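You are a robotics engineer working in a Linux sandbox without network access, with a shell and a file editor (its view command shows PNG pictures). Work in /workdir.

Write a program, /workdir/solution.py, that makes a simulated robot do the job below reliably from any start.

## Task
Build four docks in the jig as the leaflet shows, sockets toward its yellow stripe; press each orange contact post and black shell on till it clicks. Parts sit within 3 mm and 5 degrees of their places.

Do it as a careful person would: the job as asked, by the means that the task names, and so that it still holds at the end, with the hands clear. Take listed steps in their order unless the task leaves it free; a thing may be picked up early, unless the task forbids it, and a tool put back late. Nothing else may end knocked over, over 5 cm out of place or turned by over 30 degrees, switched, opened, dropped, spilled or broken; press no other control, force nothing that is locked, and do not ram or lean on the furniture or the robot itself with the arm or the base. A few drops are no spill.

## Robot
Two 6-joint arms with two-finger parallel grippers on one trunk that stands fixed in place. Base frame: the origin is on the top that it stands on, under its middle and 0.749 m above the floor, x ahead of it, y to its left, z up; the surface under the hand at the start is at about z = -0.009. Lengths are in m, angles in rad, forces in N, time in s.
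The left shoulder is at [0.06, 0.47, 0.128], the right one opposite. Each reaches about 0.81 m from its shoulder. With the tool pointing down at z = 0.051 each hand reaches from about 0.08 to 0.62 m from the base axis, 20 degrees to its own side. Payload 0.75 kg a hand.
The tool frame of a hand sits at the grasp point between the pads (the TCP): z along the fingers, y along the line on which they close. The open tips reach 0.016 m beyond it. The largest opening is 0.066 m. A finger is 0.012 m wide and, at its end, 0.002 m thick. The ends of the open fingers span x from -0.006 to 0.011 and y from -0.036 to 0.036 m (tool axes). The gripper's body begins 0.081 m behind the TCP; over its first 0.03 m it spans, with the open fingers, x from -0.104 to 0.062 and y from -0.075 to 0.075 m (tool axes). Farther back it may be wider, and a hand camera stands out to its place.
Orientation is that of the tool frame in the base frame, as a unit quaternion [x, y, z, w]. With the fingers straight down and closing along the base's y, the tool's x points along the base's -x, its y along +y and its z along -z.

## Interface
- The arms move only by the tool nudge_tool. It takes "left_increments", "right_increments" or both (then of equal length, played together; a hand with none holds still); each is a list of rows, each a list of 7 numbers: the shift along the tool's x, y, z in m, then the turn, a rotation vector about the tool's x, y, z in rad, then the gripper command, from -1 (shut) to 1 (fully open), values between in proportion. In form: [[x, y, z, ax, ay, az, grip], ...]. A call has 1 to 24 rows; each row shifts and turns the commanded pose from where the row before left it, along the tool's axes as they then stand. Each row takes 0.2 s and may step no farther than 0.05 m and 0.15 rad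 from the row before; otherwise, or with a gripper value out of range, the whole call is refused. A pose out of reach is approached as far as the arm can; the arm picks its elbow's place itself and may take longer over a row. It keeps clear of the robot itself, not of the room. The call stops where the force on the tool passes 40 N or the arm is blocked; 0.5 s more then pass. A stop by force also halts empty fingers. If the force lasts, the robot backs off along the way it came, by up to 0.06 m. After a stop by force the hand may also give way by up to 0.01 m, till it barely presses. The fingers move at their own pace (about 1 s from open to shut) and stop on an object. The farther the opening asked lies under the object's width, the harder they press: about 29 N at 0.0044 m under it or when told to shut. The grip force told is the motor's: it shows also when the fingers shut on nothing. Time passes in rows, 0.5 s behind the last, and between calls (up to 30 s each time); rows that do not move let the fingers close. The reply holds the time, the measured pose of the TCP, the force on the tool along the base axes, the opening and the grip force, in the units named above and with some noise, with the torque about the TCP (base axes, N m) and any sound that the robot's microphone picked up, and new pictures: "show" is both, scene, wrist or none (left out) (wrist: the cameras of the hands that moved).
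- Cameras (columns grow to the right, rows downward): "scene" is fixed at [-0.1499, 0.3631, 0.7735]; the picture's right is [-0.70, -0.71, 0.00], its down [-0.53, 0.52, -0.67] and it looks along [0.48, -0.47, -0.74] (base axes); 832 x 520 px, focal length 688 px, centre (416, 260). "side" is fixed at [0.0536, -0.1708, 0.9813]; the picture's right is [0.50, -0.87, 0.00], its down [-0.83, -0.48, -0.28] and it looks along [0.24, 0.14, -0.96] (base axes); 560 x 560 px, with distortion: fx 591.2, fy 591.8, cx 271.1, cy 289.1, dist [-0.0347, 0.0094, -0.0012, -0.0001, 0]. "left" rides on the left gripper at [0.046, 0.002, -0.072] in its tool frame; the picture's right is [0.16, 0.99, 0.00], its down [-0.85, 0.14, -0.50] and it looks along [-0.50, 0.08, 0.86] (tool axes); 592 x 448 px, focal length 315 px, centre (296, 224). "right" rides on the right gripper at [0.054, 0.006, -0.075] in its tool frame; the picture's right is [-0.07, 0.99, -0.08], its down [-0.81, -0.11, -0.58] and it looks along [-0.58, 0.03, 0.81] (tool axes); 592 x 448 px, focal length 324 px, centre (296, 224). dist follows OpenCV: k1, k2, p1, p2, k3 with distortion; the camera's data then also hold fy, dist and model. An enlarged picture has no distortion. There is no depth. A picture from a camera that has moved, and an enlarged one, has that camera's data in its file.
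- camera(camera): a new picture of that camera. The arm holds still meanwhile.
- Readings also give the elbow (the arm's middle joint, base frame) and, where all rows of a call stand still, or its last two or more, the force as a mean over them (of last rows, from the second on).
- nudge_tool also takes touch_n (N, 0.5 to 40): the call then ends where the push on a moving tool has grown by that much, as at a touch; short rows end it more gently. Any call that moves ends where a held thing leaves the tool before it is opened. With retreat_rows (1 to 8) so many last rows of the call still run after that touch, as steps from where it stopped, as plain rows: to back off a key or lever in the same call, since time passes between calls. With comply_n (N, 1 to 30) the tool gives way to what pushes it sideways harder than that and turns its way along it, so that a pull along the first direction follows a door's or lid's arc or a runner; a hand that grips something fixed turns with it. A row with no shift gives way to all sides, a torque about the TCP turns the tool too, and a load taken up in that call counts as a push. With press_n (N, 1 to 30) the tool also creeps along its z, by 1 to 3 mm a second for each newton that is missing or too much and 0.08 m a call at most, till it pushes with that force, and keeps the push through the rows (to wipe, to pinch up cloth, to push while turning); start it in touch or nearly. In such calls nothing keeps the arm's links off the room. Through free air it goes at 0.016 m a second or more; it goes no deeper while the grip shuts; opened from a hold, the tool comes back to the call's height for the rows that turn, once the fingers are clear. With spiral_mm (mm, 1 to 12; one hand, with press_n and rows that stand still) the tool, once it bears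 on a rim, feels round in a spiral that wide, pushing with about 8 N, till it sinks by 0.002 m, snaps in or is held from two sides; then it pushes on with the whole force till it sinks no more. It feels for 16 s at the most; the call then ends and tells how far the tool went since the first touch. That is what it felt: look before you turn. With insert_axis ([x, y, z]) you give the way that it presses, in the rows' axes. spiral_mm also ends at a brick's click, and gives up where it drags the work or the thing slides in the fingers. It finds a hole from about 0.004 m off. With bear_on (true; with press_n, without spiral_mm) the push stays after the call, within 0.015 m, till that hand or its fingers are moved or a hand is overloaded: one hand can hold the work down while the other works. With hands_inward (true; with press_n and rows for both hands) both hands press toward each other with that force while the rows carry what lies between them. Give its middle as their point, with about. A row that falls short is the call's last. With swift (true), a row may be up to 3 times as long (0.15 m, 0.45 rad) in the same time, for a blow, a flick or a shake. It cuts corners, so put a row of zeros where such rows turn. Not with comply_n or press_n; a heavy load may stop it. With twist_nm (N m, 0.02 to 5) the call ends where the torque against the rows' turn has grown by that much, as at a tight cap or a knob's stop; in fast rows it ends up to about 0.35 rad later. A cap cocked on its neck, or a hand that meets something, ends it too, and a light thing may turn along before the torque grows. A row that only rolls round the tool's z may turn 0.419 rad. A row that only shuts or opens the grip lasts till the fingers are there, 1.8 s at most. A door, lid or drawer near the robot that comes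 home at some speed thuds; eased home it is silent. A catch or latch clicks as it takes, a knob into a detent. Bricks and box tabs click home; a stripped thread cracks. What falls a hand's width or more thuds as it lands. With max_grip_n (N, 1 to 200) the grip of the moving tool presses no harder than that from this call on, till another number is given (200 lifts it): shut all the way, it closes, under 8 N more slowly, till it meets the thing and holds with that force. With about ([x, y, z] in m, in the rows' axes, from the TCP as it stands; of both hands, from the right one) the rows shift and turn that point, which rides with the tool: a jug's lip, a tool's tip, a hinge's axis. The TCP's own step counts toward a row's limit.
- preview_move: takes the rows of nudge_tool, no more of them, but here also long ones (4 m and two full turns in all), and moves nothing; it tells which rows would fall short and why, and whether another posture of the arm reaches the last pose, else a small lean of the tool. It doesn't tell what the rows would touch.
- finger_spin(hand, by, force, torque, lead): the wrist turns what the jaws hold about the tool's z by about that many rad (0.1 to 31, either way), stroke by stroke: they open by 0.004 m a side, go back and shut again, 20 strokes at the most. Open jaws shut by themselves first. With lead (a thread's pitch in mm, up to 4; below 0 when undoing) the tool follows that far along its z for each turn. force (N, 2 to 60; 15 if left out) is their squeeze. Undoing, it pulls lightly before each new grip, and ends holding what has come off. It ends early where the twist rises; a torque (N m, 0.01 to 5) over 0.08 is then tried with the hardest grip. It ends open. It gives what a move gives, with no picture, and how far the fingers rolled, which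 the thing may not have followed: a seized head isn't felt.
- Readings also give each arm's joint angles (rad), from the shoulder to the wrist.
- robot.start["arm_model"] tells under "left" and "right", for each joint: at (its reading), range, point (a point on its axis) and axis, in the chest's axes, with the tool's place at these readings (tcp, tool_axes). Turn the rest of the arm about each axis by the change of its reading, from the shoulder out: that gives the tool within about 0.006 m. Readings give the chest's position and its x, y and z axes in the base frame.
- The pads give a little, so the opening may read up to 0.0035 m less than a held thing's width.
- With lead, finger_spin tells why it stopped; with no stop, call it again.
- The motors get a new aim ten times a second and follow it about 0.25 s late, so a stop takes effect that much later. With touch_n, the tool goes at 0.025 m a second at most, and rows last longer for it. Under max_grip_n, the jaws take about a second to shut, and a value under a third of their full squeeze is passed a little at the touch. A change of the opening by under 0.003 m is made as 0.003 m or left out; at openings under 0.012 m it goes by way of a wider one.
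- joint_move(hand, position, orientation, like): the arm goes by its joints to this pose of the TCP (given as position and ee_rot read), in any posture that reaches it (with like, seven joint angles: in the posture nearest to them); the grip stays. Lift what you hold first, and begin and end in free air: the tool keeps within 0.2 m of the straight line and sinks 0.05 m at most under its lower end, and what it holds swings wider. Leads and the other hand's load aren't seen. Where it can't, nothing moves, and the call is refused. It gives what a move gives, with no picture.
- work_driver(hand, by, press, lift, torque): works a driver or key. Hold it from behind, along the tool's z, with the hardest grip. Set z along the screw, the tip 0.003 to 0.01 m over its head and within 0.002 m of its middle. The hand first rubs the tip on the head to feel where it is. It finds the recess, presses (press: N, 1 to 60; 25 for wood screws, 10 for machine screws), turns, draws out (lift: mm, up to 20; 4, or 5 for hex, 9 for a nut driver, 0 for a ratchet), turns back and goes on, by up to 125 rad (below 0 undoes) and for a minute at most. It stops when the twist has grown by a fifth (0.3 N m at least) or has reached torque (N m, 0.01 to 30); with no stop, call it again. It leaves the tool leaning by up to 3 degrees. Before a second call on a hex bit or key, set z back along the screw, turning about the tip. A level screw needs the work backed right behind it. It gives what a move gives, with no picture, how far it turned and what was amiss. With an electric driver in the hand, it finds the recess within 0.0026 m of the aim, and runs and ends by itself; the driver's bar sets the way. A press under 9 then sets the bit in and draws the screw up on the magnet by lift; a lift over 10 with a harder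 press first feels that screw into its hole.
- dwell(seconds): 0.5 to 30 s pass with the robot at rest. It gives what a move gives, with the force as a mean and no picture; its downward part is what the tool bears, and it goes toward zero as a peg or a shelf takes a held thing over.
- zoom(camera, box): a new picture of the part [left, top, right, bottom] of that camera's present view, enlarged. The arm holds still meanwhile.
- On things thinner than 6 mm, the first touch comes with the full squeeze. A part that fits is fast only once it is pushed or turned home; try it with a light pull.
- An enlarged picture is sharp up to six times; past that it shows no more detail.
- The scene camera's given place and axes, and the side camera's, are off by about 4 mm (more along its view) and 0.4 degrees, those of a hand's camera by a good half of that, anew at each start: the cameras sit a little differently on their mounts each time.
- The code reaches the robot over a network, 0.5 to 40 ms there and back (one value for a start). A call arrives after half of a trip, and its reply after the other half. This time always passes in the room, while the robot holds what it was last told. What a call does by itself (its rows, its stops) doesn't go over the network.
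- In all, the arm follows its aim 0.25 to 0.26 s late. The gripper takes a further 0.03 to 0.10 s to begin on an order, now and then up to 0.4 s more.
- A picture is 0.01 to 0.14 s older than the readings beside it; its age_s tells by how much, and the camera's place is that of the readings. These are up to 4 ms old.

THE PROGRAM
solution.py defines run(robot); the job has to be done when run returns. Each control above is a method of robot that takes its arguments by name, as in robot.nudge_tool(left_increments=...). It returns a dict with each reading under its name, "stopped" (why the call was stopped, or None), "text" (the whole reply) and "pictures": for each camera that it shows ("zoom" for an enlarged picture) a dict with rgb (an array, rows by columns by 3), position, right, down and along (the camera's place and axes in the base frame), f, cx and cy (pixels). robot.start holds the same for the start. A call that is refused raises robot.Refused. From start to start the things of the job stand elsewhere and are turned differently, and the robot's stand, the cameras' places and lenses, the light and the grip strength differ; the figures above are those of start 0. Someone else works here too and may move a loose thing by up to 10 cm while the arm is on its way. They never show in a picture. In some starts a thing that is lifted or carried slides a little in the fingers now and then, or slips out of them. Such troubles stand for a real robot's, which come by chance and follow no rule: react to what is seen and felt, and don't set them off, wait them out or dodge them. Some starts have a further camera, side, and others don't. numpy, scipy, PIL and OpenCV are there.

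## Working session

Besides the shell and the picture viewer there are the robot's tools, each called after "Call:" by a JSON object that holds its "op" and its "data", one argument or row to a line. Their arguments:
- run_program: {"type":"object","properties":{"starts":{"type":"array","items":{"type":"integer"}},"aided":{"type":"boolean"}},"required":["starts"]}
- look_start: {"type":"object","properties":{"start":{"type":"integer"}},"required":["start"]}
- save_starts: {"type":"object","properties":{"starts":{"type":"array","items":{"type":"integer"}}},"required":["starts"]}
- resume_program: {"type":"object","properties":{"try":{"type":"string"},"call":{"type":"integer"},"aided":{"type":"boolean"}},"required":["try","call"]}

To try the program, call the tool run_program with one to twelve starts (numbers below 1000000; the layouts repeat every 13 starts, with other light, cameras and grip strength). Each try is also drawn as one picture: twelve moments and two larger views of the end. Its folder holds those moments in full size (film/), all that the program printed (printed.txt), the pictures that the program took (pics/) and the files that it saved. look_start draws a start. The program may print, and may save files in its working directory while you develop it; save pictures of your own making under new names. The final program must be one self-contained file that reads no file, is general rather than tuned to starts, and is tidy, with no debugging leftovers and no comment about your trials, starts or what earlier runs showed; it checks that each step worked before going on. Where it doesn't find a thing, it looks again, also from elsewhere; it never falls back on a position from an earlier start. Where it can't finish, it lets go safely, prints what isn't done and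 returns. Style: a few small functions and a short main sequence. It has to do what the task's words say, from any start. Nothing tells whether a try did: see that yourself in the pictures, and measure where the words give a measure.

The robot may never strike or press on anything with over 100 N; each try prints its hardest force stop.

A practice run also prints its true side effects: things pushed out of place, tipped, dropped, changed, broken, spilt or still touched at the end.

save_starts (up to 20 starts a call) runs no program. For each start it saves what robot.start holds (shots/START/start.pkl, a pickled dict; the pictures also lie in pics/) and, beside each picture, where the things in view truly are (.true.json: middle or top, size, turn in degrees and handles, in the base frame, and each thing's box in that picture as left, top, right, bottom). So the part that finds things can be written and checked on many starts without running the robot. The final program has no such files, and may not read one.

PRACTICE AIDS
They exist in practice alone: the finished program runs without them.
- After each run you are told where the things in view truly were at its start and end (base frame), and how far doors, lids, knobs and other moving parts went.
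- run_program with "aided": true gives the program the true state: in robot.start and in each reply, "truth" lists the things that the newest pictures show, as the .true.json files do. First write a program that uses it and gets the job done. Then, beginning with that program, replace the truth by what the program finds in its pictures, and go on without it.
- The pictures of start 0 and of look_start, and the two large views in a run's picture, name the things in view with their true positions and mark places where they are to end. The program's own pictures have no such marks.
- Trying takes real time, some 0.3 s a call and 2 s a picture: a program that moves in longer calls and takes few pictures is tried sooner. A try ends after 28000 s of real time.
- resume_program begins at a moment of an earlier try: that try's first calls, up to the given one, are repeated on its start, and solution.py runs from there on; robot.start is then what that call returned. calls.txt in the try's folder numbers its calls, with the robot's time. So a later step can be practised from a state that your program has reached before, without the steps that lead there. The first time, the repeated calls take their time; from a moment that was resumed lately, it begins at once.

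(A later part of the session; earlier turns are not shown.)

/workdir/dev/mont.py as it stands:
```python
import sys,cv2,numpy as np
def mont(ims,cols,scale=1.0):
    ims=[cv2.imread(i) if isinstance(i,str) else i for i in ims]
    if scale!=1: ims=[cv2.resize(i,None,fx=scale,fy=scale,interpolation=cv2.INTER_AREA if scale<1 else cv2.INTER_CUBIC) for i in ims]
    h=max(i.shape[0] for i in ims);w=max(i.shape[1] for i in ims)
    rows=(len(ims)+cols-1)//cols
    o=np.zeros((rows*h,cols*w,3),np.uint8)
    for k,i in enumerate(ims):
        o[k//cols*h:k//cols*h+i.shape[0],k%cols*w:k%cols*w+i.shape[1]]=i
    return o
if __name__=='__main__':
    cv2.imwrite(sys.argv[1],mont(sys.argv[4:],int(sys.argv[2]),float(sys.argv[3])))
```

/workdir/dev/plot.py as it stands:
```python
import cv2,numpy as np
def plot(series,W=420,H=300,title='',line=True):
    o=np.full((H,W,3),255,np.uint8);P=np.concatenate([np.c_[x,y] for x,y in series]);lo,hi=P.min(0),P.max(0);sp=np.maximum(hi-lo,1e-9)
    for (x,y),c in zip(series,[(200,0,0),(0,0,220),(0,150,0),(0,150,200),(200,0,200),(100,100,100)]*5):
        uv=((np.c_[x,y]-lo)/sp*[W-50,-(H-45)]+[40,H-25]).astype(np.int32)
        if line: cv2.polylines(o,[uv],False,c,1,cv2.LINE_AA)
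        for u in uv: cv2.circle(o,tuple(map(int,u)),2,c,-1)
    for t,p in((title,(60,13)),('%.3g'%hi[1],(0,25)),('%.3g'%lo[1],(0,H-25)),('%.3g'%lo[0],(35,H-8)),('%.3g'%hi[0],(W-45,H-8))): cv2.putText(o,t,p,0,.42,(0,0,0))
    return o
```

```bash
cd /workdir/src; cat f_bench.py g_plan.py
```

```text
# ---------------------------------------------------------------- the parts

@dataclass(eq=False)
class Grip:
    hand: np.ndarray   # in the part's frame
    width: float
    cost: float


@dataclass(eq=False)
class Kind:
    name: str
    shape: Shape
    colour: str     # it is spotted by a patch of this colour,
    patch: tuple    # which has this place on it
    breadth: int    # and about this breadth
    lies: list      # the ways in which it may lie
    grips: list     # the ways in which it may be held
    seats: list     # its poses in a nest, which are all as good
    lead: float     # how far above its seat it begins to engage
    aim: float      # how well it must be lined up by then
    on: int = 0     # the part of the dock that it goes on
    clicks: bool = False


@dataclass(eq=False)
class Part:
    kind: Kind
    pose: np.ndarray

    @property
    def middle(self):
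        return apply(self.pose, self.kind.shape.middle)

    @property
    def corners(self):
        return apply(self.pose, self.kind.shape.corners)


def bedded(frame, kind):
    """A part's pose, made level and set at the height of its seat."""
    return shift(*frame[:2, 3], kind.seats[0][2, 3]) @ turn(z=yaw_of(frame))


def yawed(tilt, step, span=360):
    return [turn(z=yaw * DEG) @ turn(*np.multiply(tilt, DEG)) for yaw in range(0, span, step)]


def kinds_of_parts(scale):
    """The five kinds of parts, in the leaflet's order."""
    def grips(width, y, z, lean, yaws=(90, 270), rolls=(0,), cost=0.0):
        return [Grip(shift(0, y * scale, z * scale + 4 * abs(np.sin(pitch))) @ turn(z=yaw * DEG) @ turn(x=roll * DEG) @ turn(y=pitch),
                     width * scale, cost + 0.4 * abs(roll))
                for yaw in yaws for roll in rolls for pitch in np.arange(-lean, lean + 1, 8) * DEG]

    def lying(width, z, spin, closing, depth, cost):
        return [Grip(shift(z=z * scale) @ turn(z=(spin + face) * DEG) @ turn(x=90 * DEG) @ turn(z=(closing + yaw) * DEG) @ shift(z=-depth)
                     @ turn(y=pitch * DEG), width * scale, cost) for face in (0, 180) for yaw in (0, 180) for pitch in range(-32, 33, 16)]

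    def seats(y, z, step=360):
        return [shift(0, y * scale, z * scale) @ spun for spun in yawed((), step)]

    lying_post = lying(13.2, 16, 0, 90, 1, 0) + lying(8.5, 16, 90, 90, 1, 0) + lying(31, 16, 0, 0, 1, 2) + lying(31, 16, 90, 0, 1, 2)
    toppled_shell = [lie for tilt in ([0, 100], [0, -100], [95], [-95]) for lie in yawed(tilt, 8)]
    return [Kind("plate", plate_shape(scale), "yellow", (2.9, 25.7, 2.5), 5, lies=yawed((), 6),
                 grips=grips(35.8, 0, 4, 24), seats=seats(0, 0), lead=2.4, aim=0.4),
            Kind("board", board_shape(scale), "green", (0, 4, 7), 25, lies=yawed((), 6),
                 grips=grips(15.1, -8.41, 4, 32), seats=seats(0, 5.3), lead=13.6, aim=0.7),
            Kind("ring", ring_shape(scale), "yellow", (0, 0, 5), 15, lies=[turn(), *yawed([90], 15, 180)],
                 grips=grips(18.1, 0, 3, 48, range(0, 360, 30)), seats=seats(10.55, 6.7, 30), lead=12.2, aim=0.6),
            Kind("post", post_shape(scale), "orange", (0, 0, 16), 9, lies=yawed((), 10, 180) + yawed([90], 10) + yawed([0, 90], 10),
                 grips=grips(13.2, 0, 14, 48) + grips(8.5, 0, 15, 48, (0, 180), cost=3) + lying_post,
                 seats=seats(-8.41, 7.9, 180), lead=7.2, aim=0.35, on=1, clicks=True),
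            Kind("shell", shell_shape(scale), "black", (0, 0, 18), 45, lies=yawed((), 6) + toppled_shell,
                 grips=grips(39, 0, 15, 48, rolls=(0, -10, 10)) + grips(59, 0, 22, 52, (0, 180), cost=3),
                 seats=seats(0, 2.5), lead=7.0, aim=0.4, clicks=True)]


class Bench:
    """What is known of the work place, in the jig's frame."""

    def __init__(self, robot):
        self.arms = [Arm(robot, "left"), Arm(robot, "right")]
        self.scale = calibrate(self.arms)
        self.jig, self.kinds = jig_shape(self.scale), kinds_of_parts(self.scale)
        self.tray, self.leaflet, self.robot = tray_shape(self.scale), leaflet_shape(self.scale), robot_shape(self.arms)
        self.nests = [shift(x * self.scale) for x in NESTS]
        self.loose, self.docks = [], [[] for _ in NESTS]
        self.clicks = set()   # the nests and kinds of the parts that were heard to click
        self.busy = None      # the arm that is out
        self.tried = []       # the arms and poses used since the last part went in

    @property
    def parts(self):
        return sum(self.docks, self.loose)

    @property
    def fixtures(self):
        return [(self.robot, self.arms[0].base), *((shape, np.eye(4)) for shape in (self.leaflet, self.tray, self.jig))]

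    def forget(self, part):
        self.loose = [other for other in self.loose if other is not part]

    def enrol(self, part, nest):
        """Counts a part as one of a dock."""
        self.forget(part)
        self.docks[nest].append(Part(part.kind, bedded(part.pose, part.kind)))
        self.tried = []

    def loose_in(self, nest):
        return [part for part in self.loose if (abs(part.corners - self.nests[nest][:3, 3])[:, :2] < (23, 33)).all(1).any()]

    def lacking(self, nest):
        return [kind for kind in self.kinds if all(part.kind is not kind for part in self.docks[nest])]

    def from_pole(self, places):
        return places[..., :2] - self.arms[0].base[:2, 3]

    def floor(self, place):
        """The height of the jig, the tray or the table at a place."""
        x, y = np.divide(place[:2], self.scale)
        return self.scale * (0 if abs(x) < 145 and abs(y) < 49 else TRAY if abs(x) < 341 and -56 < y < 199 else TABLE)

    def around(self, place, reach, *but):
        return [(part.kind.shape, part.pose) for part in self.parts if part not in but and norm(part.middle - place) < reach]

    def skyline(self, way, reach):
        """The height of what stands within reach of each place on a way."""
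        tops = np.full(len(way), 3.0)
        for part in self.parts:
            near = norm(way - part.middle[:2], axis=1) < reach + norm((part.corners - part.middle)[:, :2], axis=1).max()
            tops[near] = np.maximum(tops[near], part.corners[:, 2].max())
        return tops

    def route(self, start, end, radius):
        """Places 5 mm apart on a short way that carries a thing of this radius past tall things rather than over them."""
        def burden(way):
            return (self.skyline(way, 0.6 * radius) + 8).sum() + 1e3 * (norm(self.from_pole(way), axis=1).min() < 160)
        detours = [bends for y in (-75, 75, 125) for bends in ([(end[0], y)], [(start[0], y), (end[0], y)])]
        ways = [np.array([start, *bends, end]) for bends in [[], *detours[:6 if radius else 0]]]
        return min((along(way, lengths(way), np.linspace(0, lengths(way)[-1], 2 + int(lengths(way)[-1] / 5))) for way in ways), key=burden)

    def travel(self, arm, goal, hanging=0.0, radius=0.0):
        """Brings a hand, and what hangs from it, to a pose; the other hand makes room, and turns are made away from the pole."""
        if self.busy not in (None, arm):
            self.park()
        self.busy, arm.trim = arm, np.eye(4)
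        goal = arm.eased(goal)
        for hand in (arm.hand, goal) * (norm(between(arm.hand, goal)[3:]) > 0.5).item():
            out = self.from_pole(hand[:3, 3])
            if norm(out) < 180:
                place = hand[:2, 3] + unit(out) * (205 - norm(out))
                self.hop(arm, arm.eased(shift(*place, 60 + hanging) @ turn(z=yaw_of(hand))), hanging, radius)
        self.hop(arm, goal, hanging, radius)

    def face(self, arm, target, distance, yaw=0.0):
        """Brings a hand's camera to bear on a place, with the fingers wide open."""
        arm.opening, arm.trim = WIDE, np.eye(4)
        self.travel(arm, arm.facing(target, distance, yaw))

    def hop(self, arm, goal, hanging, radius):
        """Moves a hand to a pose, just high enough to clear what is in between."""
        start, end, lean = arm.hand[:3, 3], goal[:3, 3], max(tilt_of(arm.hand), tilt_of(goal))
        way = self.route(start[:2], end[:2], radius)
        clear = self.skyline(way, max(radius, 20 + max(arm.width, arm.opening) / 2) + 8 + 170 * lean ** 2) + hanging + 14
        heights = np.maximum((clear - 0.7 * abs(lengths(way)[:, None] - lengths(way))).max(1), np.linspace(start[2], end[2], len(way)))
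        if heights[0] > start[2] + 3:
            arm.go(arm.eased(shift(z=heights[0] - start[2]) @ arm.hand), pace=12)
        above = arm.eased(shift(z=heights[-1] - end[2]) @ goal) if heights[-1] > end[2] + 3 else goal
        arm.trace(np.c_[way, heights], above, pace=18)
        if above is not goal:
            arm.go(goal, pace=12)

    def attempt(self, step, *details):
        """Runs a step and tells whether it went well; if not, says why and frees the hand."""
        try:
            step(self, *details)
            return True
        except Trouble as trouble:
            print(f"Setback: {trouble}.")
        with contextlib.suppress(Trouble):
            if self.busy:
                self.busy.withdraw()
        return False

    def park(self):
        if self.busy:
            self.travel(self.busy, self.busy.base @ self.busy.rest())
            self.busy.jump(self.busy.rest())
            self.busy = None


# ---------------------------------------------------------------- finding the parts

def next_patch(bench, places, mask, eye, kind, tried):
    """The likeliest place in a mask of its colour for one more part of this kind, or None."""
    low, mask = places[0, 0], np.uint8(mask)
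    feet = [np.minimum(apply(bench.arms[0].base, piece.reshape(-1, 3)), (1e3, 1e3, 0.6 * eye[2])) for piece in bench.robot.pieces]
    known = [part.corners for part in bench.parts if part.kind.colour == kind.colour and part.kind.breadth >= kind.breadth]
    for corners in (outline(145, 6, 0, y=44.6) * bench.scale, *feet, *known):
        blot(mask, (eye + (corners - eye) * (low[2] - eye[2]) / (corners[:, 2:] - eye[2]) - low)[:, :2], 2)
    _, labels, stats, _ = cv2.connectedComponentsWithStats(mask)
    mask[stats[labels, cv2.CC_STAT_AREA] > 1200 + 8 * kind.breadth ** 2] = 0
    share = cv2.GaussianBlur(cv2.blur(np.float32(mask), (kind.breadth,) * 2), (0, 0), kind.breadth / 5)
    share = np.pad(share[40:-40, 40:-40], 40) * (places[..., 1] < 215 * bench.scale)
    for place in tried:
        cv2.circle(share, np.int32(place - low)[:2].tolist(), max(12, kind.breadth // 2), 0, -1)
    return places[np.unravel_index(share.argmax(), share.shape)] if share.max() > 0.45 else None


def grounded(bench, shape, frame, eye):
    """A pose seen from the eye, laid flat if it nearly is, and brought nearer if it lies under the floor."""
    middle = apply(frame, shape.middle)
    if norm(between(frame, flattened(frame))) * shape.radius < 2:
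        frame = pose(flattened(frame)[:3, :3], middle) @ shift(*-shape.middle)
    corners = apply(frame, shape.corners)
    sunk = np.clip(min(map(bench.floor, corners)) - corners[:, 2].min(), 0, 12)
    return shift(*(eye - middle) * sunk / (eye - middle)[2]) @ frame


def identify(bench, arm, kind, place):
    """The part of this kind whose coloured patch shows at a place, or None."""
    shape, view = kind.shape, arm.look([place], kind.shape.radius + norm(kind.patch - kind.shape.middle) + 10)
    guesses = []
    for lie in kind.lies:
        patch = apply(lie, kind.patch)
        height = bench.floor(place) + patch[2] - apply(lie, shape.corners)[:, 2].min()
        guesses.append(shift(*view.on_level(view.pixels(place), height) - patch) @ lie)
    cover = bench.around(place, 90)
    fits = [view.find(shape, guesses, 0.4 * shape.radius, (10, 10, 6, 0.01, 0.01, 0.2), cover, 6)]
    if 0.35 < fits[0][1] < 0.94:
        starts = [moved(fits[0][0] @ shift(*kind.patch), np.r_[0, 0, 0, 0, 0, yaw * DEG]) for yaw in (0, -8, 8, 180)]
        tilts = [np.r_[0, 0, 0, lean * DEG * spun[:3, 0]] for spun in yawed((), 45) for lean in (12, 25, 40)]
        guesses = [moved(start, tilt) @ inv(shift(*kind.patch))
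                   for start in [*starts, guesses[0] @ shift(*kind.patch)] for tilt in [np.zeros(6), *tilts]]
        fits.append(view.find(shape, guesses, 0.4 * shape.radius, (10, 10, 6, 0.2, 0.2, 0.2), cover, 12))
    evidence = [(score - 0.5) * view.edges(shape, found, ())[3].sum() for found, score in fits]
    found, score = fits[int(evidence[-1] > 1.12 * abs(evidence[0]))]
    sure = score > 0.86 - 0.14 * view.shows(apply(found, shape.corners)).mean()
    return Part(kind, grounded(bench, shape, found, view.camera[:3, 3])) if sure else None


def scan(bench, arm, target, distance, reach, yaw=0.0):
    """Looks anew at the loose parts within reach of a place."""
    target = np.r_[target[:2], TRAY]
    bench.face(arm, target, distance, yaw)
    view, tray = arm.look(), level_grid((-320, 60), (320, 180), TRAY)
    if view.shows(tray).mean() > 0.1:
        arm.grey = np.median(view.colours(tray)[view.shows(tray)], 0)
    bench.loose = [part for part in bench.loose
                   if abs(part.middle - target)[:2].max() > reach - part.kind.shape.radius or not view.shows(part.corners).all()]
    for kind in bench.kinds[::-1]:
        places, tried = level_grid(target - reach - 40, target + reach + 40, TRAY + kind.patch[2]), []
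        mask = coloured(view.colours(places) / arm.grey, kind.colour) & view.shows(places)
        while len(tried) < 8 and (place := next_patch(bench, places, mask, view.camera[:3, 3], kind, tried)) is not None:
            tried.append(place)
            part = identify(bench, arm, kind, place)
            if part:
                same = [other for other in bench.parts if other.kind is kind and norm(other.middle - part.middle) < 0.5 * kind.shape.radius + 2]
                bench.loose += [] if same else [part]


def survey(bench, kinds, yaws=(0, 50, -50)):
    """Looks over the bench, if need be from several sides, till all parts of these kinds are known."""
    likely, rest = [(80, 110), (255, 115), (255, 10)], [(200, -90), (70, -90), (75, 10), (390, 20), (380, 130), (170, 170), (0, 170)]
    for yaw, places, arm in itertools.product(yaws, (likely, rest), bench.arms):
        for x, y in places:
            if all(sum(part.kind is kind for part in bench.parts) >= len(NESTS) for kind in kinds):
                return
            bench.attempt(scan, arm, np.array([-arm.side * x, y]) * bench.scale, 290, 135, arm.side * yaw * DEG)


# ---------------------------------------------------------------- planning

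SEATING_LEAN, MOST_LEAN = 25 * DEG, 54 * DEG   # how far a hand may lean at a seat, and elsewhere


@dataclass(eq=False)
class Move:
    cost: float
    arm: Arm
    part: Part
    grip: Grip
    goal: np.ndarray
    opening: float   # of the fingers as they come to take it


@functools.cache
def hand_shapes(opening):
    return finger_shape(opening), body_shape(opening)


def gap(one, one_at, other, other_at):
    """About how far apart two shapes are; 30 stands for any more."""
    gaps = [30.0]
    for solid, wires, relative in ((one, other, inv(one_at) @ other_at), (other, one, inv(other_at) @ one_at)):
        points = apply(relative, wires.points)
        near = ((points > solid.corners.min(0) - 20) & (points < solid.corners.max(0) + 20)).all(1)
        if near.any():
            gaps.append(solid.distance(points[near]).min())
    return min(gaps)


def crowding(bench, part, opening, hand):
    """How near the hand comes to anything but the part, as a cost that is 10 when it touches; a blocked view costs too."""
    fingers, body = hand_shapes(round(opening))
    things = bench.fixtures + bench.around(hand[:3, 3], 90 + 200 * tilt_of(hand), part)
    lowest = min(apply(hand, body.corners), key=lambda corner: corner[2])
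    gaps = [gap(fingers, hand, *thing) for thing in things] + [gap(body, hand, *thing) / 3 for thing in things]
    sight = apply(hand, np.r_[[(-49, 0, 88)], circle(8, 0)])
    hidden = sum(shape.hides(apply(inv(at), sight[0]), apply(inv(at), sight[1:]), 0).mean() for shape, at in things)
    return 10 * np.exp(-np.r_[gaps, (lowest[2] - bench.floor(lowest)) / 3] / 1.2).sum() + 30 * hidden ** 2


def roomiest(bench, part, width, hand):
    """The cost of the best opening around this width at a pose of the hand, and that opening."""
    best, shut = (np.inf, width), crowding(bench, part, width + 1, hand)
    for spare, cost in ((14, 0), (9, 0.4), (5, 1.8)):
        if cost + shut < best[0]:
            opening = min(WIDE, width + spare)
            best = min(best, (cost + max(shut, crowding(bench, part, opening, hand)), opening))
    return best


def strain(bench, arm, hand):
    """How awkward a pose is for an arm, as a cost, which grows each time that it has been used in vain."""
    if not arm.reaches(hand, shift(z=32) @ hand, hand @ shift(z=22)):
        return np.inf
    angles = arm.angles_for(hand)
    used = sum(other is arm and norm(between(earlier, hand) / np.repeat((25, 0.4), 3)) < 1 for other, earlier in bench.tried)
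    return 3 * tilt_of(hand) + 0.3 * (1 - hand[1, 0]) + 5 * np.exp((0.27 - angles[2]) / 0.4) + 0.5 * abs(angles[3]) + used ** 2 / 2


class Planner:
    """Finds how a part can be brought to a nest, if need be by setting it down on the way."""

    def __init__(self, bench, part, nest):
        self.bench, self.part, self.nest, self.known = bench, part, nest, {}
        self.set_goals([(bench.nests[nest] @ seat, 0.0) for seat in part.kind.seats], SEATING_LEAN)

    def recall(self, function, *details):
        """The function's value, worked out once for each pose, which is the last of its details."""
        key = (function, *details[:-1], (details[-1].round(2) + 0.0).tobytes())
            self.known[key] = function(*details)

    def holds(self, at, lean):
        """The ways to hold the part at a pose, with a first part of their cost."""
        ground = apply(at, self.part.kind.shape.corners)[:, 2].min()
        for grip in self.part.kind.grips:
            hand = at @ grip.hand
            if hand[2, 2] > np.cos(lean):
                scrape = ground - apply(hand, outline(5, grip.width / 2 + 6, 0))[:, 2].min()
                for arm in self.bench.arms:
                    cost = grip.cost + np.exp(min(scrape / 0.6, 9)) + self.recall(strain, self.bench, arm, hand)
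                    if cost < 30:
                        yield cost, arm, grip

    def set_goals(self, goals, lean):
        """Takes the poses to aim for, each with the cost that is still to come from there."""
        self.ends = {}
        for goal, onward in goals:
            for cost, arm, grip in self.holds(goal, lean):
                self.ends.setdefault((arm, grip), []).append((onward + cost, goal))

    def move_from(self, start, limit):
        """The cheapest move from a pose to any of the goals, or None."""
        options = [(first + second + norm((goal - start)[:2, 3]) / 300, arm, grip, goal)
                   for first, arm, grip in self.holds(start, MOST_LEAN) for second, goal in self.ends.get((arm, grip), ())]
        best = None
        for cost, arm, grip, goal in sorted(options, key=lambda option: option[0]):
            if cost > limit:
                break
            taking, opening = self.recall(roomiest, self.bench, self.part, grip.width, start @ grip.hand)
            if cost + taking < limit:
                cost += taking + self.recall(crowding, self.bench, self.part, grip.width + RELEASE, goal @ grip.hand)
                if cost < limit:
                    limit, best = cost, Move(cost, arm, self.part, grip, goal, opening)
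        return best

    def free_spots(self):
        """Level places with room for the part, the most central first."""
        bench, shape = self.bench, self.part.kind.shape
        room = Shape([[circle(shape.radius - 2, z) for z in (3, 40)]], step=3)
        places = [(x, 0) for nest, x in enumerate(NESTS) if nest != self.nest]
        places += [(side * x, y) for side in (1, -1) for x, y in ((190, 0), (255, 20), (205, 110), (60, -100), (150, -100), (65, 113))]
        spots = [shift(*place, bench.floor(place)) for place in np.multiply(places, bench.scale)]
        return sorted((spot for spot in spots if all(gap(room, spot, *thing) > 0.5 for thing in bench.fixtures)
                       and all(gap(room, spot, *thing) > 8 for thing in bench.around(spot[:3, 3], 100, self.part))
                       and norm(bench.from_pole(spot[:3, 3])) > 165),
                      key=lambda spot: abs((inv(bench.arms[0].base) @ spot)[1, 3]))

    def stops(self, lie):
        """Poses on free spots in which the part lies so."""
        shape = self.part.kind.shape
        lie = shift(*-np.r_[apply(lie, shape.middle)[:2], apply(lie, shape.corners)[:, 2].min()]) @ lie
        return [spot @ spun @ lie for spot in self.free_spots()[:6] for spun in yawed((), 45 if tilt_of(self.part.pose) > 0.7 else 180)]

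    def add_stop(self, lie):
        """Makes the goals those stops from which the present goals can be reached."""
        self.set_goals([(stop, move.cost + 3) for stop in self.stops(lie) if (move := self.move_from(stop, 25))], MOST_LEAN)


def plan_aside(bench, part, nest):
    """A move that takes a part out of a nest."""
    planner = Planner(bench, part, nest)
    planner.set_goals([(stop, 4 * tilt_of(lie)) for lie in (np.eye(4), flattened(part.pose)) for stop in planner.stops(lie)], MOST_LEAN)
    if move := planner.move_from(part.pose, 50):
        return move
    raise Trouble(f"a {part.kind.name} can't be taken out of nest {nest + 1}")


def plan(bench, parts, nest):
    """The next move that brings one of these parts toward a nest."""
    planners, best = [Planner(bench, part, nest) for part in parts], None
    for stops in range(3):
        for planner in planners:
            if stops:
                planner.add_stop(np.eye(4) if stops == 1 else flattened(planner.part.pose))
            best = planner.move_from(planner.part.pose, best.cost if best else 35 + 8 * stops) or best
        if best and best.cost < 10 + 7 * stops:
            break
    if not best:
        raise Trouble(f"no {parts[0].kind.name} can be brought to nest {nest + 1}")
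    return best
```

```bash
cd /workdir/src; cat h_hand.py
```

```text
# ---------------------------------------------------------------- handling

def track(bench, view, part, reach, tilt, yaws=(0,)):
    """Finds a part near where it is thought to lie, and tilted about so much from that; tells whether it is there."""
    guesses = [moved(part.pose, np.r_[0, 0, z, 0, 0, yaw * DEG]) for yaw in yaws for z in (0, -3.5, 3.5)]
    found, score = view.find(part.kind.shape, guesses, reach, (5, 5, 5, tilt, tilt, 0.15), bench.around(part.middle, 130, part), 2)
    if score > 0.68:
        part.pose = found
    return score > 0.68


def track_held(bench, view, part, hand):
    """Finds a part in the fingers, where it mostly stays put, or else sinks, rises or swings; tells whether it is there."""
    shape, cover = part.kind.shape, bench.around(part.middle, 130, part)

    def fitted(slide, swing):
        pivot = hand @ turn(y=np.arctan2(hand[2, 0], hand[2, 2])) if slide else hand
        guess = pivot @ turn(y=swing * DEG) @ shift(z=slide) @ inv(pivot) @ part.pose
        found, score = view.fit(shape, guess, 1.2, (0.04, 0.5, 2, 0.005, 0.02, 0.02), cover, pivot)
        return found, score - 0.03 * bool(slide) - 0.05 * bool(swing)

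    def freed(guess):
        found, score = view.fit(shape, guess, 1.2, (2, 2, 3, 0.1, 0.1, 0.1), cover, hand)
        return found, score - 2 / shape.radius   # the smaller the part, the less one picture tells of its distance
    best = fitted(0, 0)
    if best[1] < 0.9:
        slipped = best_of(itertools.starmap(fitted, itertools.product((0, -3, -6, 3), (0, -10, 10, -20, 20))))
        best = best_of([slipped, freed(slipped[0]), freed(best[0])])
    if best[1] < 0.72:
        found, score = view.find(shape, [part.pose, best[0]], 6, (3, 3, 3, 0.1, 0.1, 0.1), cover, 2)
        best = best_of([best, (found, score - 0.07)])
    part.pose = best[0]
    return best[1] > 0.6


def sight_nest(bench, arm, view, nest, cover=()):
    """Corrects the arm, and a picture that it took of a nest, by where the jig shows in it."""
    cover = [*cover, *bench.around(bench.nests[nest][:3, 3], 120)]
    site, score = view.find(bench.jig, [shift(z=z) for z in (0, -3, 3)], 6, (5, 5, 5, 0.004, 0.004, 0.02), cover, 2)
    if score < 0.52:
        raise Trouble("the jig is not where it was")
    arm.trim, view.camera = inv(site) @ arm.trim, inv(site) @ view.camera
    view.cover = [(shape, inv(site) @ place) for shape, place in view.cover]


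def refit(bench, view, part, cover=()):
    """Brings the pose of a dock's part up to date, as far as a picture shows it; False if it shows that the part is gone."""
    cover = [*cover, *bench.around(part.middle, 110, part)]
    found, score = view.fit(part.kind.shape, part.pose, 1.5, (1, 1, 0.1, 0.002, 0.002, 0.02), cover)
    if score > 0.6:
        part.pose = moved(part.pose, between(part.pose, found) * (1, 1, 0, 0, 0, 1))
    return score > 0.44


def in_seat(bench, part, nest):
    """Whether a part lies flat in its place in a nest."""
    offs = min((part.corners - apply(bench.nests[nest] @ seat, part.kind.shape.corners) for seat in part.kind.seats), key=norm)
    return (norm(offs.mean(0)[:2]) < 2.6 and norm(offs[:, :2], axis=1).max() < 4.5
            and -4 < offs[:, 2].max() < min(2.8, 0.6 * part.kind.lead))


class Hold:
    """A part on its way in a hand."""

    def __init__(self, bench, move):
        self.bench, self.move, self.arm, self.part = bench, move, move.arm, move.part
        self.origin, self.goal, self.held = move.part.pose, move.goal, inv(move.grip.hand)
        self.drift = np.zeros(2)   # how the part strayed when it was last lowered

    def pick(self):
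        """Takes the part, steering by the camera."""
        bench, arm, part, grip = self.bench, self.arm, self.part, self.move.grip
        clear = max(4, apply(self.held, part.kind.shape.corners)[:, 2].max())
        bench.travel(arm, part.pose @ grip.hand @ shift(z=clear + 22))
        arm.grip(self.move.opening)
        for above, slack in ((clear + 4, (0.9, 0.9, 2)), (0, (0.9, 0.9, 0.9))):
            if not track(bench, arm.look(part.corners, 12), part, 8, 0.004 + 0.3 * norm(between(part.pose, flattened(part.pose)))):
                raise Trouble(f"a {part.kind.name} is not where it was")
            arm.go(part.pose @ grip.hand @ shift(z=above + 0.7), pace=4)
            if (inv(part.pose @ grip.hand) @ arm.hand)[2, 3] < above + 6:
                arm.settle(part.pose @ grip.hand @ shift(z=above), (*slack, 0.025, 0.025, 0.025))
        if norm((arm.hand - part.pose @ grip.hand)[:3, 3]) > 3:
            raise Trouble(f"the fingers did not get round a {part.kind.name}")
        for force in (7, 200):
            arm.grip(0, force)
            if abs(arm.width - grip.width) > 2 + 0.15 * grip.width:
                arm.grip(self.move.opening)
                raise Trouble(f"a {part.kind.name} was not gripped")
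        self.origin, self.held = part.pose, inv(arm.hand) @ part.pose
        self.held = shift(y=-apply(self.held, grip.hand[:3, 3])[1]) @ self.held
        bench.forget(part)
        arm.lift(arm.hand[2, 3] + 12)
        self.see()

    def see(self):
        """Measures how the part sits in the fingers; gives the picture, which shows the goal too if that is near."""
        arm, part = self.arm, self.part
        part.pose = arm.hand @ self.held
        goal = self.goal if norm((self.goal - part.pose)[:2, 3]) < 60 else part.pose
        view = arm.look(np.r_[part.corners, apply(goal, part.kind.shape.corners)], 25)
        if not (arm.holding and track_held(self.bench, view, part, arm.hand)):
            raise Trouble(f"a {part.kind.name} has slipped")
        self.held = inv(arm.hand) @ part.pose
        return view

    def over(self, height):
        """The hand's pose with the part so far above its goal."""
        return shift(z=height) @ self.goal @ inv(self.held)

    def carry(self, height, aside=0.0):
        shape, goal = self.part.kind.shape, shift(x=aside) @ self.over(height)
        hanging = max(hand[2, 3] - apply(hand @ self.held, shape.corners)[:, 2].min() for hand in (self.arm.hand, goal))
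        self.bench.travel(self.arm, goal, hanging, shape.radius)

    def let_go(self):
        arm = self.arm
        arm.push(0)
        self.part.pose = arm.hand @ self.held
        arm.grip(max(self.move.grip.width, arm.width + 1) + RELEASE)
        self.bench.loose.append(self.part)
        arm.lift(self.part.corners[:, 2].max() + 18)

    def set_down(self):
        """Lowers the part at its goal till it bears on something, and lets it go."""
        arm = self.arm
        self.carry(12)
        with contextlib.suppress(Trouble):
            self.see()
        arm.settle(self.over(8), (2, 2, 2, 0.015, 0.015, 0.04), self.held)
        for depth in (3, 6, 9):
            arm.go(self.over(-depth), pace=2, learn=False)
            if (arm.hand - self.over(-depth))[2, 3] > 2.5:
                break
        self.let_go()

    def miss(self, nest):
        """Looks at the part and at the dock that it goes on; gives how far it is from its seat."""
        bench, kind, dock = self.bench, self.part.kind, self.bench.docks[nest]
        view = self.see()
        sight_nest(bench, self.arm, view, nest, [(kind.shape, self.part.pose)])
        self.part.pose = self.arm.hand @ self.held
        for other in dock:
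            if not refit(bench, view, other, [(kind.shape, self.part.pose)]):
                raise Trouble(f"the {other.kind.name} in nest {nest + 1} has moved")
        play = dock[kind.on].pose @ inv(bench.nests[nest] @ dock[kind.on].kind.seats[0]) if dock else np.eye(4)
        self.goal = shift(*-self.drift) @ play @ self.move.goal
        return between(self.goal, self.part.pose)

    def line_up(self, nest, height, aim):
        slack = np.array([aim, aim, 1.2, 0.02, 0.02, 0.012])
        self.arm.go(self.over(height), pace=4)
        for _ in range(6):
            if (abs(self.miss(nest) - (0, 0, height, 0, 0, 0)) < slack * (1, 1, 1.5, 1.5, 1.5, 1.5)).all():
                break
            self.arm.settle(self.over(height), slack, self.held)

    def press(self, hardest):
        """Bears down harder and harder till the part clicks, the fingers slide, or the force is more than a click needs."""
        arm, height = self.arm, self.arm.hand[2, 3]
        for force in range(6, hardest + 1, 3):
            if not arm.clicked and arm.hand[2, 3] > height - 4 and arm.force < 33:
                arm.push(force)

    def press_on_top(self):
        """Presses a part that stands in its seat home with the shut fingers."""
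        arm, shape = self.arm, self.part.kind.shape
        top = pose(self.over(0)[:3, :3], apply(self.goal, shape.pieces[0][-1].mean(0)))
        arm.grip(0)
        arm.go(shift(z=9) @ top, pace=4)
        arm.settle(shift(z=9) @ top, (0.5, 0.5, 2, 0.03, 0.03, 0.03))
        arm.go(shift(z=-3) @ top, pace=2, learn=False)
        self.press(30)
        arm.push(0)
        arm.lift(top[2, 3] + 20)
        if not arm.clicked:
            raise Trouble(f"a {self.part.kind.name} did not click")

    def seat(self, nest):
        """Brings the part into its seat, presses it home if it is one that clicks, and lets it go."""
        arm, kind = self.arm, self.part.kind
        top = max([kind.lead, *(part.corners[:, 2].max() - self.goal[2, 3] for part in self.bench.docks[nest])])
        covers = kind is self.bench.kinds[-1]
        if covers:   # a last look at what it will hide
            self.carry(top + 20, np.copysign(48, (self.origin - self.goal)[0, 3]))
            self.miss(nest)
        self.carry(top + 10)
        self.miss(nest)
        if covers:
            self.line_up(nest, top - 10, 1.0)
        for _ in range(7):
            self.line_up(nest, kind.lead + 2.2, kind.aim)
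            arm.go(self.over(-2), pace=2, learn=False)
            miss = self.miss(nest)
            if miss[2] < min(0.7 * kind.lead - 0.8, 3.2) or arm.clicked:
                break
            self.drift = np.clip(0.5 * miss[:2], -0.6, 0.6)
        else:
            raise Trouble(f"a {kind.name} does not go into its seat")
        if kind.clicks:
            self.press(21)
        self.let_go()
        if kind.clicks and not arm.clicked:
            self.press_on_top()
        self.part.pose = self.goal

    def carry_out(self, nest):
        """Makes the move. If that fails, what is still held is put back, unless it has clicked home."""
        arm = self.arm
        arm.clicked = False
        try:
            self.pick()
            if in_seat(self.bench, Part(self.part.kind, self.goal), nest):
                self.seat(nest)
            else:
                self.set_down()
        except Trouble:
            if arm.clicked:
                self.part.pose = self.goal
                return arm.withdraw()
            if arm.holding:
                self.goal = self.origin
                with contextlib.suppress(Trouble):
                    self.set_down()
            self.bench.forget(self.part)
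            raise


# ---------------------------------------------------------------- the job

def inspect(bench, arm, part, nest):
    """Checks by the camera that a part that was let go is in its seat."""
    view = arm.look(part.corners, 60 - part.kind.shape.radius)
    sight_nest(bench, arm, view, nest)
    if not (track(bench, view, part, 3, 0.03) and in_seat(bench, part, nest)):
        bench.forget(part)
        raise Trouble(f"a {part.kind.name} is not in its seat")


def choose(bench, kind, nest):
    """Plans the next move, after a close look at the part that it takes and at what lies beside that."""
    for look_closely in (True, False):
        if not any(part.kind is kind for part in bench.loose):
            survey(bench, [kind])
        parts = [part for part in bench.loose if part.kind is kind]
        if not parts:
            raise Trouble(f"no {kind.name} was found")
        move = plan(bench, [part for part in parts if bench.floor(part.middle) == 0] or parts, nest)
        if look_closely:
            scan(bench, move.arm, move.part.middle, 200, 35 + kind.shape.radius, (0, 0, 0.6, -0.6)[len(bench.tried) // 2 % 4])
    return move


def add_part(bench, kind, nest):
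    """One move toward having a part of this kind in a nest."""
    move = choose(bench, kind, nest)
    bench.tried += [(move.arm, place @ move.grip.hand) for place in (move.part.pose, move.goal)]
    Hold(bench, move).carry_out(nest)
    if in_seat(bench, Part(kind, move.goal), nest):
        if kind.clicks:
            bench.clicks.add((nest, kind))
        else:
            inspect(bench, move.arm, move.part, nest)
        bench.enrol(move.part, nest)


def accept_part(bench, part, nest):
    """Takes a close look at a part that was found in its seat, and leaves it there."""
    arm = bench.busy or bench.arms[nest // 2]
    bench.face(arm, part.middle, 160)
    inspect(bench, arm, part, nest)
    bench.enrol(part, nest)


def plainest(dock):
    """The part of a dock that shows best from above."""
    return max(dock, key=lambda part: part.kind.breadth)


def recheck(bench, arm, nest):
    """Looks at where a dock is and at which parts it still has."""
    dock, middle = bench.docks[nest], bench.nests[nest][:3, 3]
    view, top = arm.look([middle], 60), plainest(dock)
    sight_nest(bench, arm, view, nest)
    places = [inv(top.pose) @ part.pose for part in dock]
    there = track(bench, view, top, 25, 0.03, sorted(range(-40, 41, 5), key=abs))
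    base = bedded(top.pose, top.kind) if in_seat(bench, top, nest) else top.pose
    for part, place in zip(dock, places):
        part.pose = base @ place
    kept = [part for part in dock if part.kind.clicks or refit(bench, view, part)]
    dock[:] = kept if there and kept[:2] == dock[:2] else []


def review(bench, nest):
    """Looks anew at a nest and at what lies near it. A dock that is hidden by its loose shell is taken to be as it was."""
    arm, middle = bench.busy or bench.arms[nest // 2], bench.nests[nest][:3, 3]
    scan(bench, arm, middle, 215, 90)
    if bench.docks[nest] and not any([part.kind] == bench.lacking(nest) == bench.kinds[-1:] for part in bench.loose_in(nest)):
        for part in bench.loose_in(nest):
            bench.forget(part)
        recheck(bench, arm, nest)
        scan(bench, arm, middle, 215, 90)


def straighten(bench, nest):
    """Puts a dock that has come out of its nest back into it, as one piece."""
    dock, top = bench.docks[nest], plainest(bench.docks[nest])
    places = {part: inv(dock[0].pose) @ part.pose for part in dock}
    outer = top if top.kind.clicks else dock[0]
    whole = Part(replace(dock[0].kind, name="dock", grips=[replace(grip, hand=places[outer] @ grip.hand) for grip in outer.kind.grips],
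                         shape=Shape([apply(places[part], piece) for part in dock for piece in part.kind.shape.pieces])), dock[0].pose)
    bench.docks[nest] = []
    bench.loose.append(whole)
    try:
        Hold(bench, plan(bench, [whole], nest)).carry_out(nest)
    finally:
        bench.forget(whole)
        bench.docks[nest] = [Part(part.kind, whole.pose @ place) for part, place in places.items()]


def askew(bench, nest):
    return bool(bench.docks[nest]) and not in_seat(bench, plainest(bench.docks[nest]), nest)


def advance(bench, nest):
    """The next step for a nest: counts a part that is in it, clears it of a stray one, straightens its dock, or adds to that."""
    wanted = None if askew(bench, nest) else bench.lacking(nest)[0]
    seated = [part for part in bench.loose_in(nest) if part.kind is wanted and in_seat(bench, part, nest)]
    strays = [part for part in bench.loose_in(nest) if part.kind is not wanted]
    if seated and (not wanted.clicks or (nest, wanted) in bench.clicks):
        accept_part(bench, seated[0], nest)
    elif strays:
        Hold(bench, plan_aside(bench, max(strays, key=lambda part: part.middle[2]), nest)).carry_out(nest)
    elif wanted:
        add_part(bench, wanted, nest)
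    else:
        straighten(bench, nest)


def look_again(bench, nest):
    """After a setback, looks at the dock, at where the hand was, and for the part that it was after."""
    arm = bench.busy or bench.arms[0]
    place = arm.hand[:3, 3]
    review(bench, nest)
    scan(bench, arm, place, 250, 120)
    survey(bench, bench.lacking(nest)[:1], (0,))


def build_dock(bench, nest):
    setbacks = 0
    for _ in range(30):
        if setbacks < 10 and (bench.lacking(nest) or askew(bench, nest)) and not bench.attempt(advance, nest):
            setbacks += 1
            bench.attempt(look_again, nest)


def report(bench):
    for nest in range(len(NESTS)):
        faults = [f"lacks its {kind.name}" for kind in bench.lacking(nest)] + ["is out of place"] * askew(bench, nest)
        print(f"Dock {nest + 1} {', '.join(faults) or 'is done'}.")


def set_up(robot):
    """The bench, with the arms calibrated and the parts looked for; None if that fails."""
    for _ in range(3):
        try:
            bench = Bench(robot)
            survey(bench, bench.kinds, (0,))
            return bench
        except Trouble as trouble:
            print(f"Setback: {trouble}.")
    return None


def building_order(bench):
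    """The leaflet's first nest, then the others from the outside in: the middle ones serve to pass parts between the arms."""
    return [0, *sorted(range(1, len(NESTS)), key=lambda nest: -abs((inv(bench.arms[0].base) @ bench.nests[nest])[1, 3]))]


def run(robot):
    bench = set_up(robot)
    if bench is None:
        print("No dock is built.")
        return
    for nest in building_order(bench):
        build_dock(bench, nest)
    for nest in range(len(NESTS)):
        bench.attempt(review, nest)
        build_dock(bench, nest)
    bench.attempt(Bench.park)
    report(bench)
```

```bash
cd /workdir/dev; cat w4.py; cat x7.py; cat off.py
```

```text
from off import *
import warnings;warnings.simplefilter('ignore')
from multiprocessing import Pool
def job(r):
    r=Run(r);b=load(states(r.dir.split('/')[-1])[0]);K={k.name:k for k in b.kinds};out=[];F=[]
    _f=View.find
    def f(s,*a,**k): F.append(_f(s,*a,**k));return F[-1]
    View.find=f
    for d in r.of('identify'):
        v=r.view(d['n']);b.docks=[[]];b.loose=[Part(K[k],T) for k,T in d['parts']];F.clear()
        class A: look=lambda *a:v
        t=time.process_time();p=identify(b,A,K[d['kind']],d['place']);t=time.process_time()-t
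        tl=lambda T:norm(between(T,flattened(T)))/DEG
        out.append((r.name,d['n'],d['kind'],d['ok'],p is not None,tl(d['res'][0]),tl(p.pose) if p else -1,d['res'][1],[round(x[1],2) for x in F],t,norm(p.middle-apply(d['res'][0],p.kind.shape.middle)) if p else 0,p and p.pose))
    View.find=_f
    return out
cv2.setNumThreads(1)
R=sum(Pool(2).map(job,sorted(glob.glob('/workdir/runs/'+sys.argv[1]))),[]);pickle.dump(R,open('/tmp/w4.pkl','wb'))
for o in R:
    if o[3]!=o[4] or (o[4] and (o[6]>1 or (o[5]>5 and o[2]!='ring') or max(o[8])<.82)): print('%s %d %s ok %d>%d tilt %.0f>%.0f %.2f>%s t%.1f d%.1f'%(*o[:8],' '.join(map(str,o[8])),*o[9:11]))
print(len(R),np.mean([o[9] for o in R]),'rings untilted',sum(o[2]=='ring' and o[5]>5 and o[6]<1 for o in R))
src=open('syn.py').read().split("if __name__")[0]; exec(src)
for seed in eval(sys.argv[1]):
    b=layout(seed); g=np.random.default_rng(seed); K=b.kinds; nest=building_order(b)[seed%4]
    for n in building_order(b)[:seed%4+1]:
        for k in K:
            b.forget([p for p in b.loose if p.kind is k][0])
            if n!=nest or k is not K[4]: b.docks[n].append(Part(k,b.nests[n]@k.seats[0]))
    side=seed%3
    while True:
        x,y=g.uniform(-130,250),g.uniform(-90,130);T=turn(z=g.uniform(0,6.3))@(turn(y=99.6*DEG) if side else turn(x=95*DEG));c=apply(T,K[4].shape.corners)
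        p=Part(K[4],shift(x-c[:,0].mean(),y-c[:,1].mean(),b.floor((x,y))-c[:,2].min()+2.5)@T)
        if all(gap(p.kind.shape,p.pose,*t)>-2 for t in b.around(p.middle,90)+b.fixtures): break
    b.loose=[q for q in b.loose if q.kind is not K[4]]+[p];ALL=list(b.loose);COST=[];N=[3];t=time.process_time();at=pp(p.pose)
    try: build_dock(b,nest)
    except Stuck: pass
    print(seed,'side' if side else 'end',len(b.docks[nest])==5,at,[round(c[0]) for c in COST],'cpu %.0f'%(time.process_time()-t),flush=True)
import pickle,glob,sys,time,os,functools
sys.path.insert(0,'/workdir/dev')
from mont import mont
from plot import plot
for f in sorted(glob.glob('/workdir/src/*.py')): exec(compile(open(f).read(),f,'exec'))
np.set_printoptions(precision=2,suppress=True,linewidth=220)
def pp(T): return '(%.1f %.1f %.1f | %.1f %.1f %.1f)' % (*T[:3, 3], *Rotation.from_matrix(T[:3, :3]).as_euler('xyz', degrees=True))
def dd(d): return np.r_[d[:3], d[3:] / DEG]
class Run:
    def __init__(s,d):
        s.dir=d;s.name=d.split('/')[-1].replace('_start','/');D=pickle.load(open(d+'/rec.pkl','rb'));s.start,s.log,s.data=D['start'],D['log'],D['data']
        s.views={x['n']:x for x in s.data if x['k']=='view'}
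        s.scale=([x['scale'] for x in s.data if 'scale' in x]+[1])[0]
        s.files=dict(zip([i+1 for i,l in enumerate(s.log) if l[2].get('pictures')],sorted((f for f in glob.glob(d+'/pics/*.png') if '/000_' not in f),key=lambda f:int(f.split('/')[-1].split('_')[0]))))
    def of(s,k): return [x for x in s.data if x['k']==k]
    def picture(s,n):
        (c,p),=s.log[n-1][2]['pictures'].items();f=s.files[n]
        return dict(p,rgb=cv2.imread(f)[...,::-1].copy())
    def view(s,n):
        x=s.views[n];v=View(s.picture(n),x['cam'],[(finger_shape(x['w']+2.5),x['hand'])]);v.grey=x['grey'];return v
def runs(pat): return [Run(os.path.dirname(f)) for f in sorted(glob.glob('/workdir/runs/%s/rec.pkl'%pat))]
def draw(v,items,sc=1,crop=False,text='',cover=()):
    o=cv2.resize((255*(v.rgb[...,::-1]/255.)**.7).astype('uint8'),None,fx=sc,fy=sc,interpolation=cv2.INTER_CUBIC if sc>1 else cv2.INTER_AREA);U=[]
    for (S,T),c in zip(items,[(255,0,255),(0,255,255),(255,255,0),(0,0,255),(0,255,0)]*9):
        uv=(v.edges(S,T,[*cover,*[i for i in items if i[0] is not S and i[0].radius<100]])[1]+.5)*sc-.5;U.append(uv)
        for a,b in uv: cv2.circle(o,(int(a*16),int(b*16)),8,c,-1,cv2.LINE_AA,4)
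    if crop:
        uv=np.concatenate(U);a=np.maximum(uv.min(0)-15,0).astype(int);b=(uv.max(0)+15).astype(int);o=o[a[1]:b[1],a[0]:b[0]].copy()
    for i,t in enumerate(text.split('\n')): cv2.putText(o,t,(2,12+13*i),0,.42,(0,0,0),3);cv2.putText(o,t,(2,12+13*i),0,.42,(255,255,255))
    return o
def show(ims,cols,sc=1,f='/tmp/a.png'): cv2.imwrite(f,mont(ims,cols,sc))
def resid(v,S,T,cover=(),R=None):
    eye=v.camera[:3,3];pts,px,nr,w=v.edges(S,T,cover);k=v.per_mm(apply(T,S.middle));R=R or max(3,.4*k)
    off,cnt=v.steps(px,nr,R);L=cnt*np.exp(-.5*(off/(R/3))**2);W=L.sum(1);m=(L*off).sum(1)/(W+1e-9);w=w*W/(W+.25)
    loc=apply(inv(v.camera),pts);pull=np.c_[nr,-(nr*loc[:,:2]).sum(1)/loc[:,2]]*v.focal/loc[:,2:]@v.camera[:3,:3].T
    return pts,np.c_[pull,np.cross(pts-T[:3,3],pull)],m,w*(3/R)**2
def bundle(build,par,free,obs,its=5,step=1.,doubt=(10,10,10,.1,.1,.1),reach=.6,**kw):
    """obs: [view, pose, scale, cover]"""
    from scipy.spatial import cKDTree
    par=dict(par);p0=dict(par);T0=[o[1] for o in obs]
    for it in range(its):
        ed=lambda p:np.concatenate([edges_of(np.array(x)) for x in build(**p)])[:,:2]
        E=ed(par);cnt=np.maximum(1,(norm(E[:,1]-E[:,0],axis=1)/step).round().astype(int));al=np.concatenate([(np.arange(c)+.5)/c for c in cnt])[:,None]
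        def pts(E): E=np.repeat(E,cnt,0);return E[:,0]+al*(E[:,1]-E[:,0])
        P=pts(E);dP=np.array([(pts(ed({**par,k:par[k]+1e-3}))-P)/1e-3 for k in free]);tree=cKDTree(P)
        A=np.eye(len(free))*2.;B=np.array([p0[k]-par[k] for k in free])*.5;sc=[];rs=[]
        for o,t0 in zip(obs,T0):
            v,T,s,cov=o;S=Shape(build(**par),s,step,**kw);T,x=v.fit(S,T,reach,doubt,cov);o[1]=T;sc.append(x)
            X,J,m,w=resid(v,S,T,cov);i=tree.query(apply(inv(T),X)/s)[1];rs.append(np.sqrt((w*m*m).sum()/w.sum()))
            Pr=np.diag(np.array(doubt,float)**-2)*4
            Jp=np.einsum('nk,pnk->np',J[:,:3]@T[:3,:3],dP[:,i])*s;Hi=inv(J.T@(J*w[:,None])+Pr);C=Jp.T@(J*w[:,None])
            A+=Jp.T@(Jp*w[:,None])-C@Hi@C.T;B+=Jp.T@(w*m)-C@Hi@(J.T@(w*m)+Pr@between(T,t0))
        for k,x in zip(free,np.linalg.solve(A,B)): par[k]+=x
    print(', '.join('%s=%.2f(%.2f)'%(k,par[k],e) for k,e in zip(free,np.sqrt(np.diag(inv(A))))),'score',np.mean(sc).round(3),'rms',np.mean(rs).round(3))
    return par
class FakeRobot:
    Refused=KeyError
    def __init__(s,start): s.start=start
def load(path):
    f=open(path,'rb');scale=pickle.load(f);g=globals();keep=g['Arm'],g['calibrate'];kinds=kinds_of_parts(scale)
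    class U(pickle.Unpickler):
        def persistent_load(s,k): return None if k=='robot' else [x for x in kinds if x.name==k[5:]][0] if k.startswith('kind ') else g[k]
    d,extra=U(f).load();arms=list(d['arms']);g['Arm']=lambda *a:arms.pop(0);g['calibrate']=lambda a:scale
    b=Bench(None);g['Arm'],g['calibrate']=keep;b.__dict__.update(d);b.kinds=kinds;return b
def states(run): return sorted(glob.glob('/workdir/runs/%s/state_*.pkl'%run),key=lambda f:int(f.split('_')[-1][:-4]))
```

```bash
cd /workdir/dev; time timeout 560 python w4.py '02[56]*' 2>&1 | tail -40
```

```text
real	9m41.265s
user	0m0.460s
sys	0m0.040s
```

```bash
cd /workdir/dev; ps aux | grep python | head; pkill -f w4.py; time timeout 500 python w4.py '026_start4[25]' 2>&1 | tail -40
```

```text
agent    15328  0.0  0.0   4320  2656 ?        S    19:32   0:00 grep python
026/45 112 shell ok 1>1 tilt 3>3 0.93>0.93 0.93 t2.7 d0.0
026/45 1150 shell ok 1>1 tilt 3>3 0.94>0.94 t1.1 d0.0
140 0.8843684435071427 rings untilted 0
real	1m8.115s
user	2m6.513s
sys	0m0.415s
```

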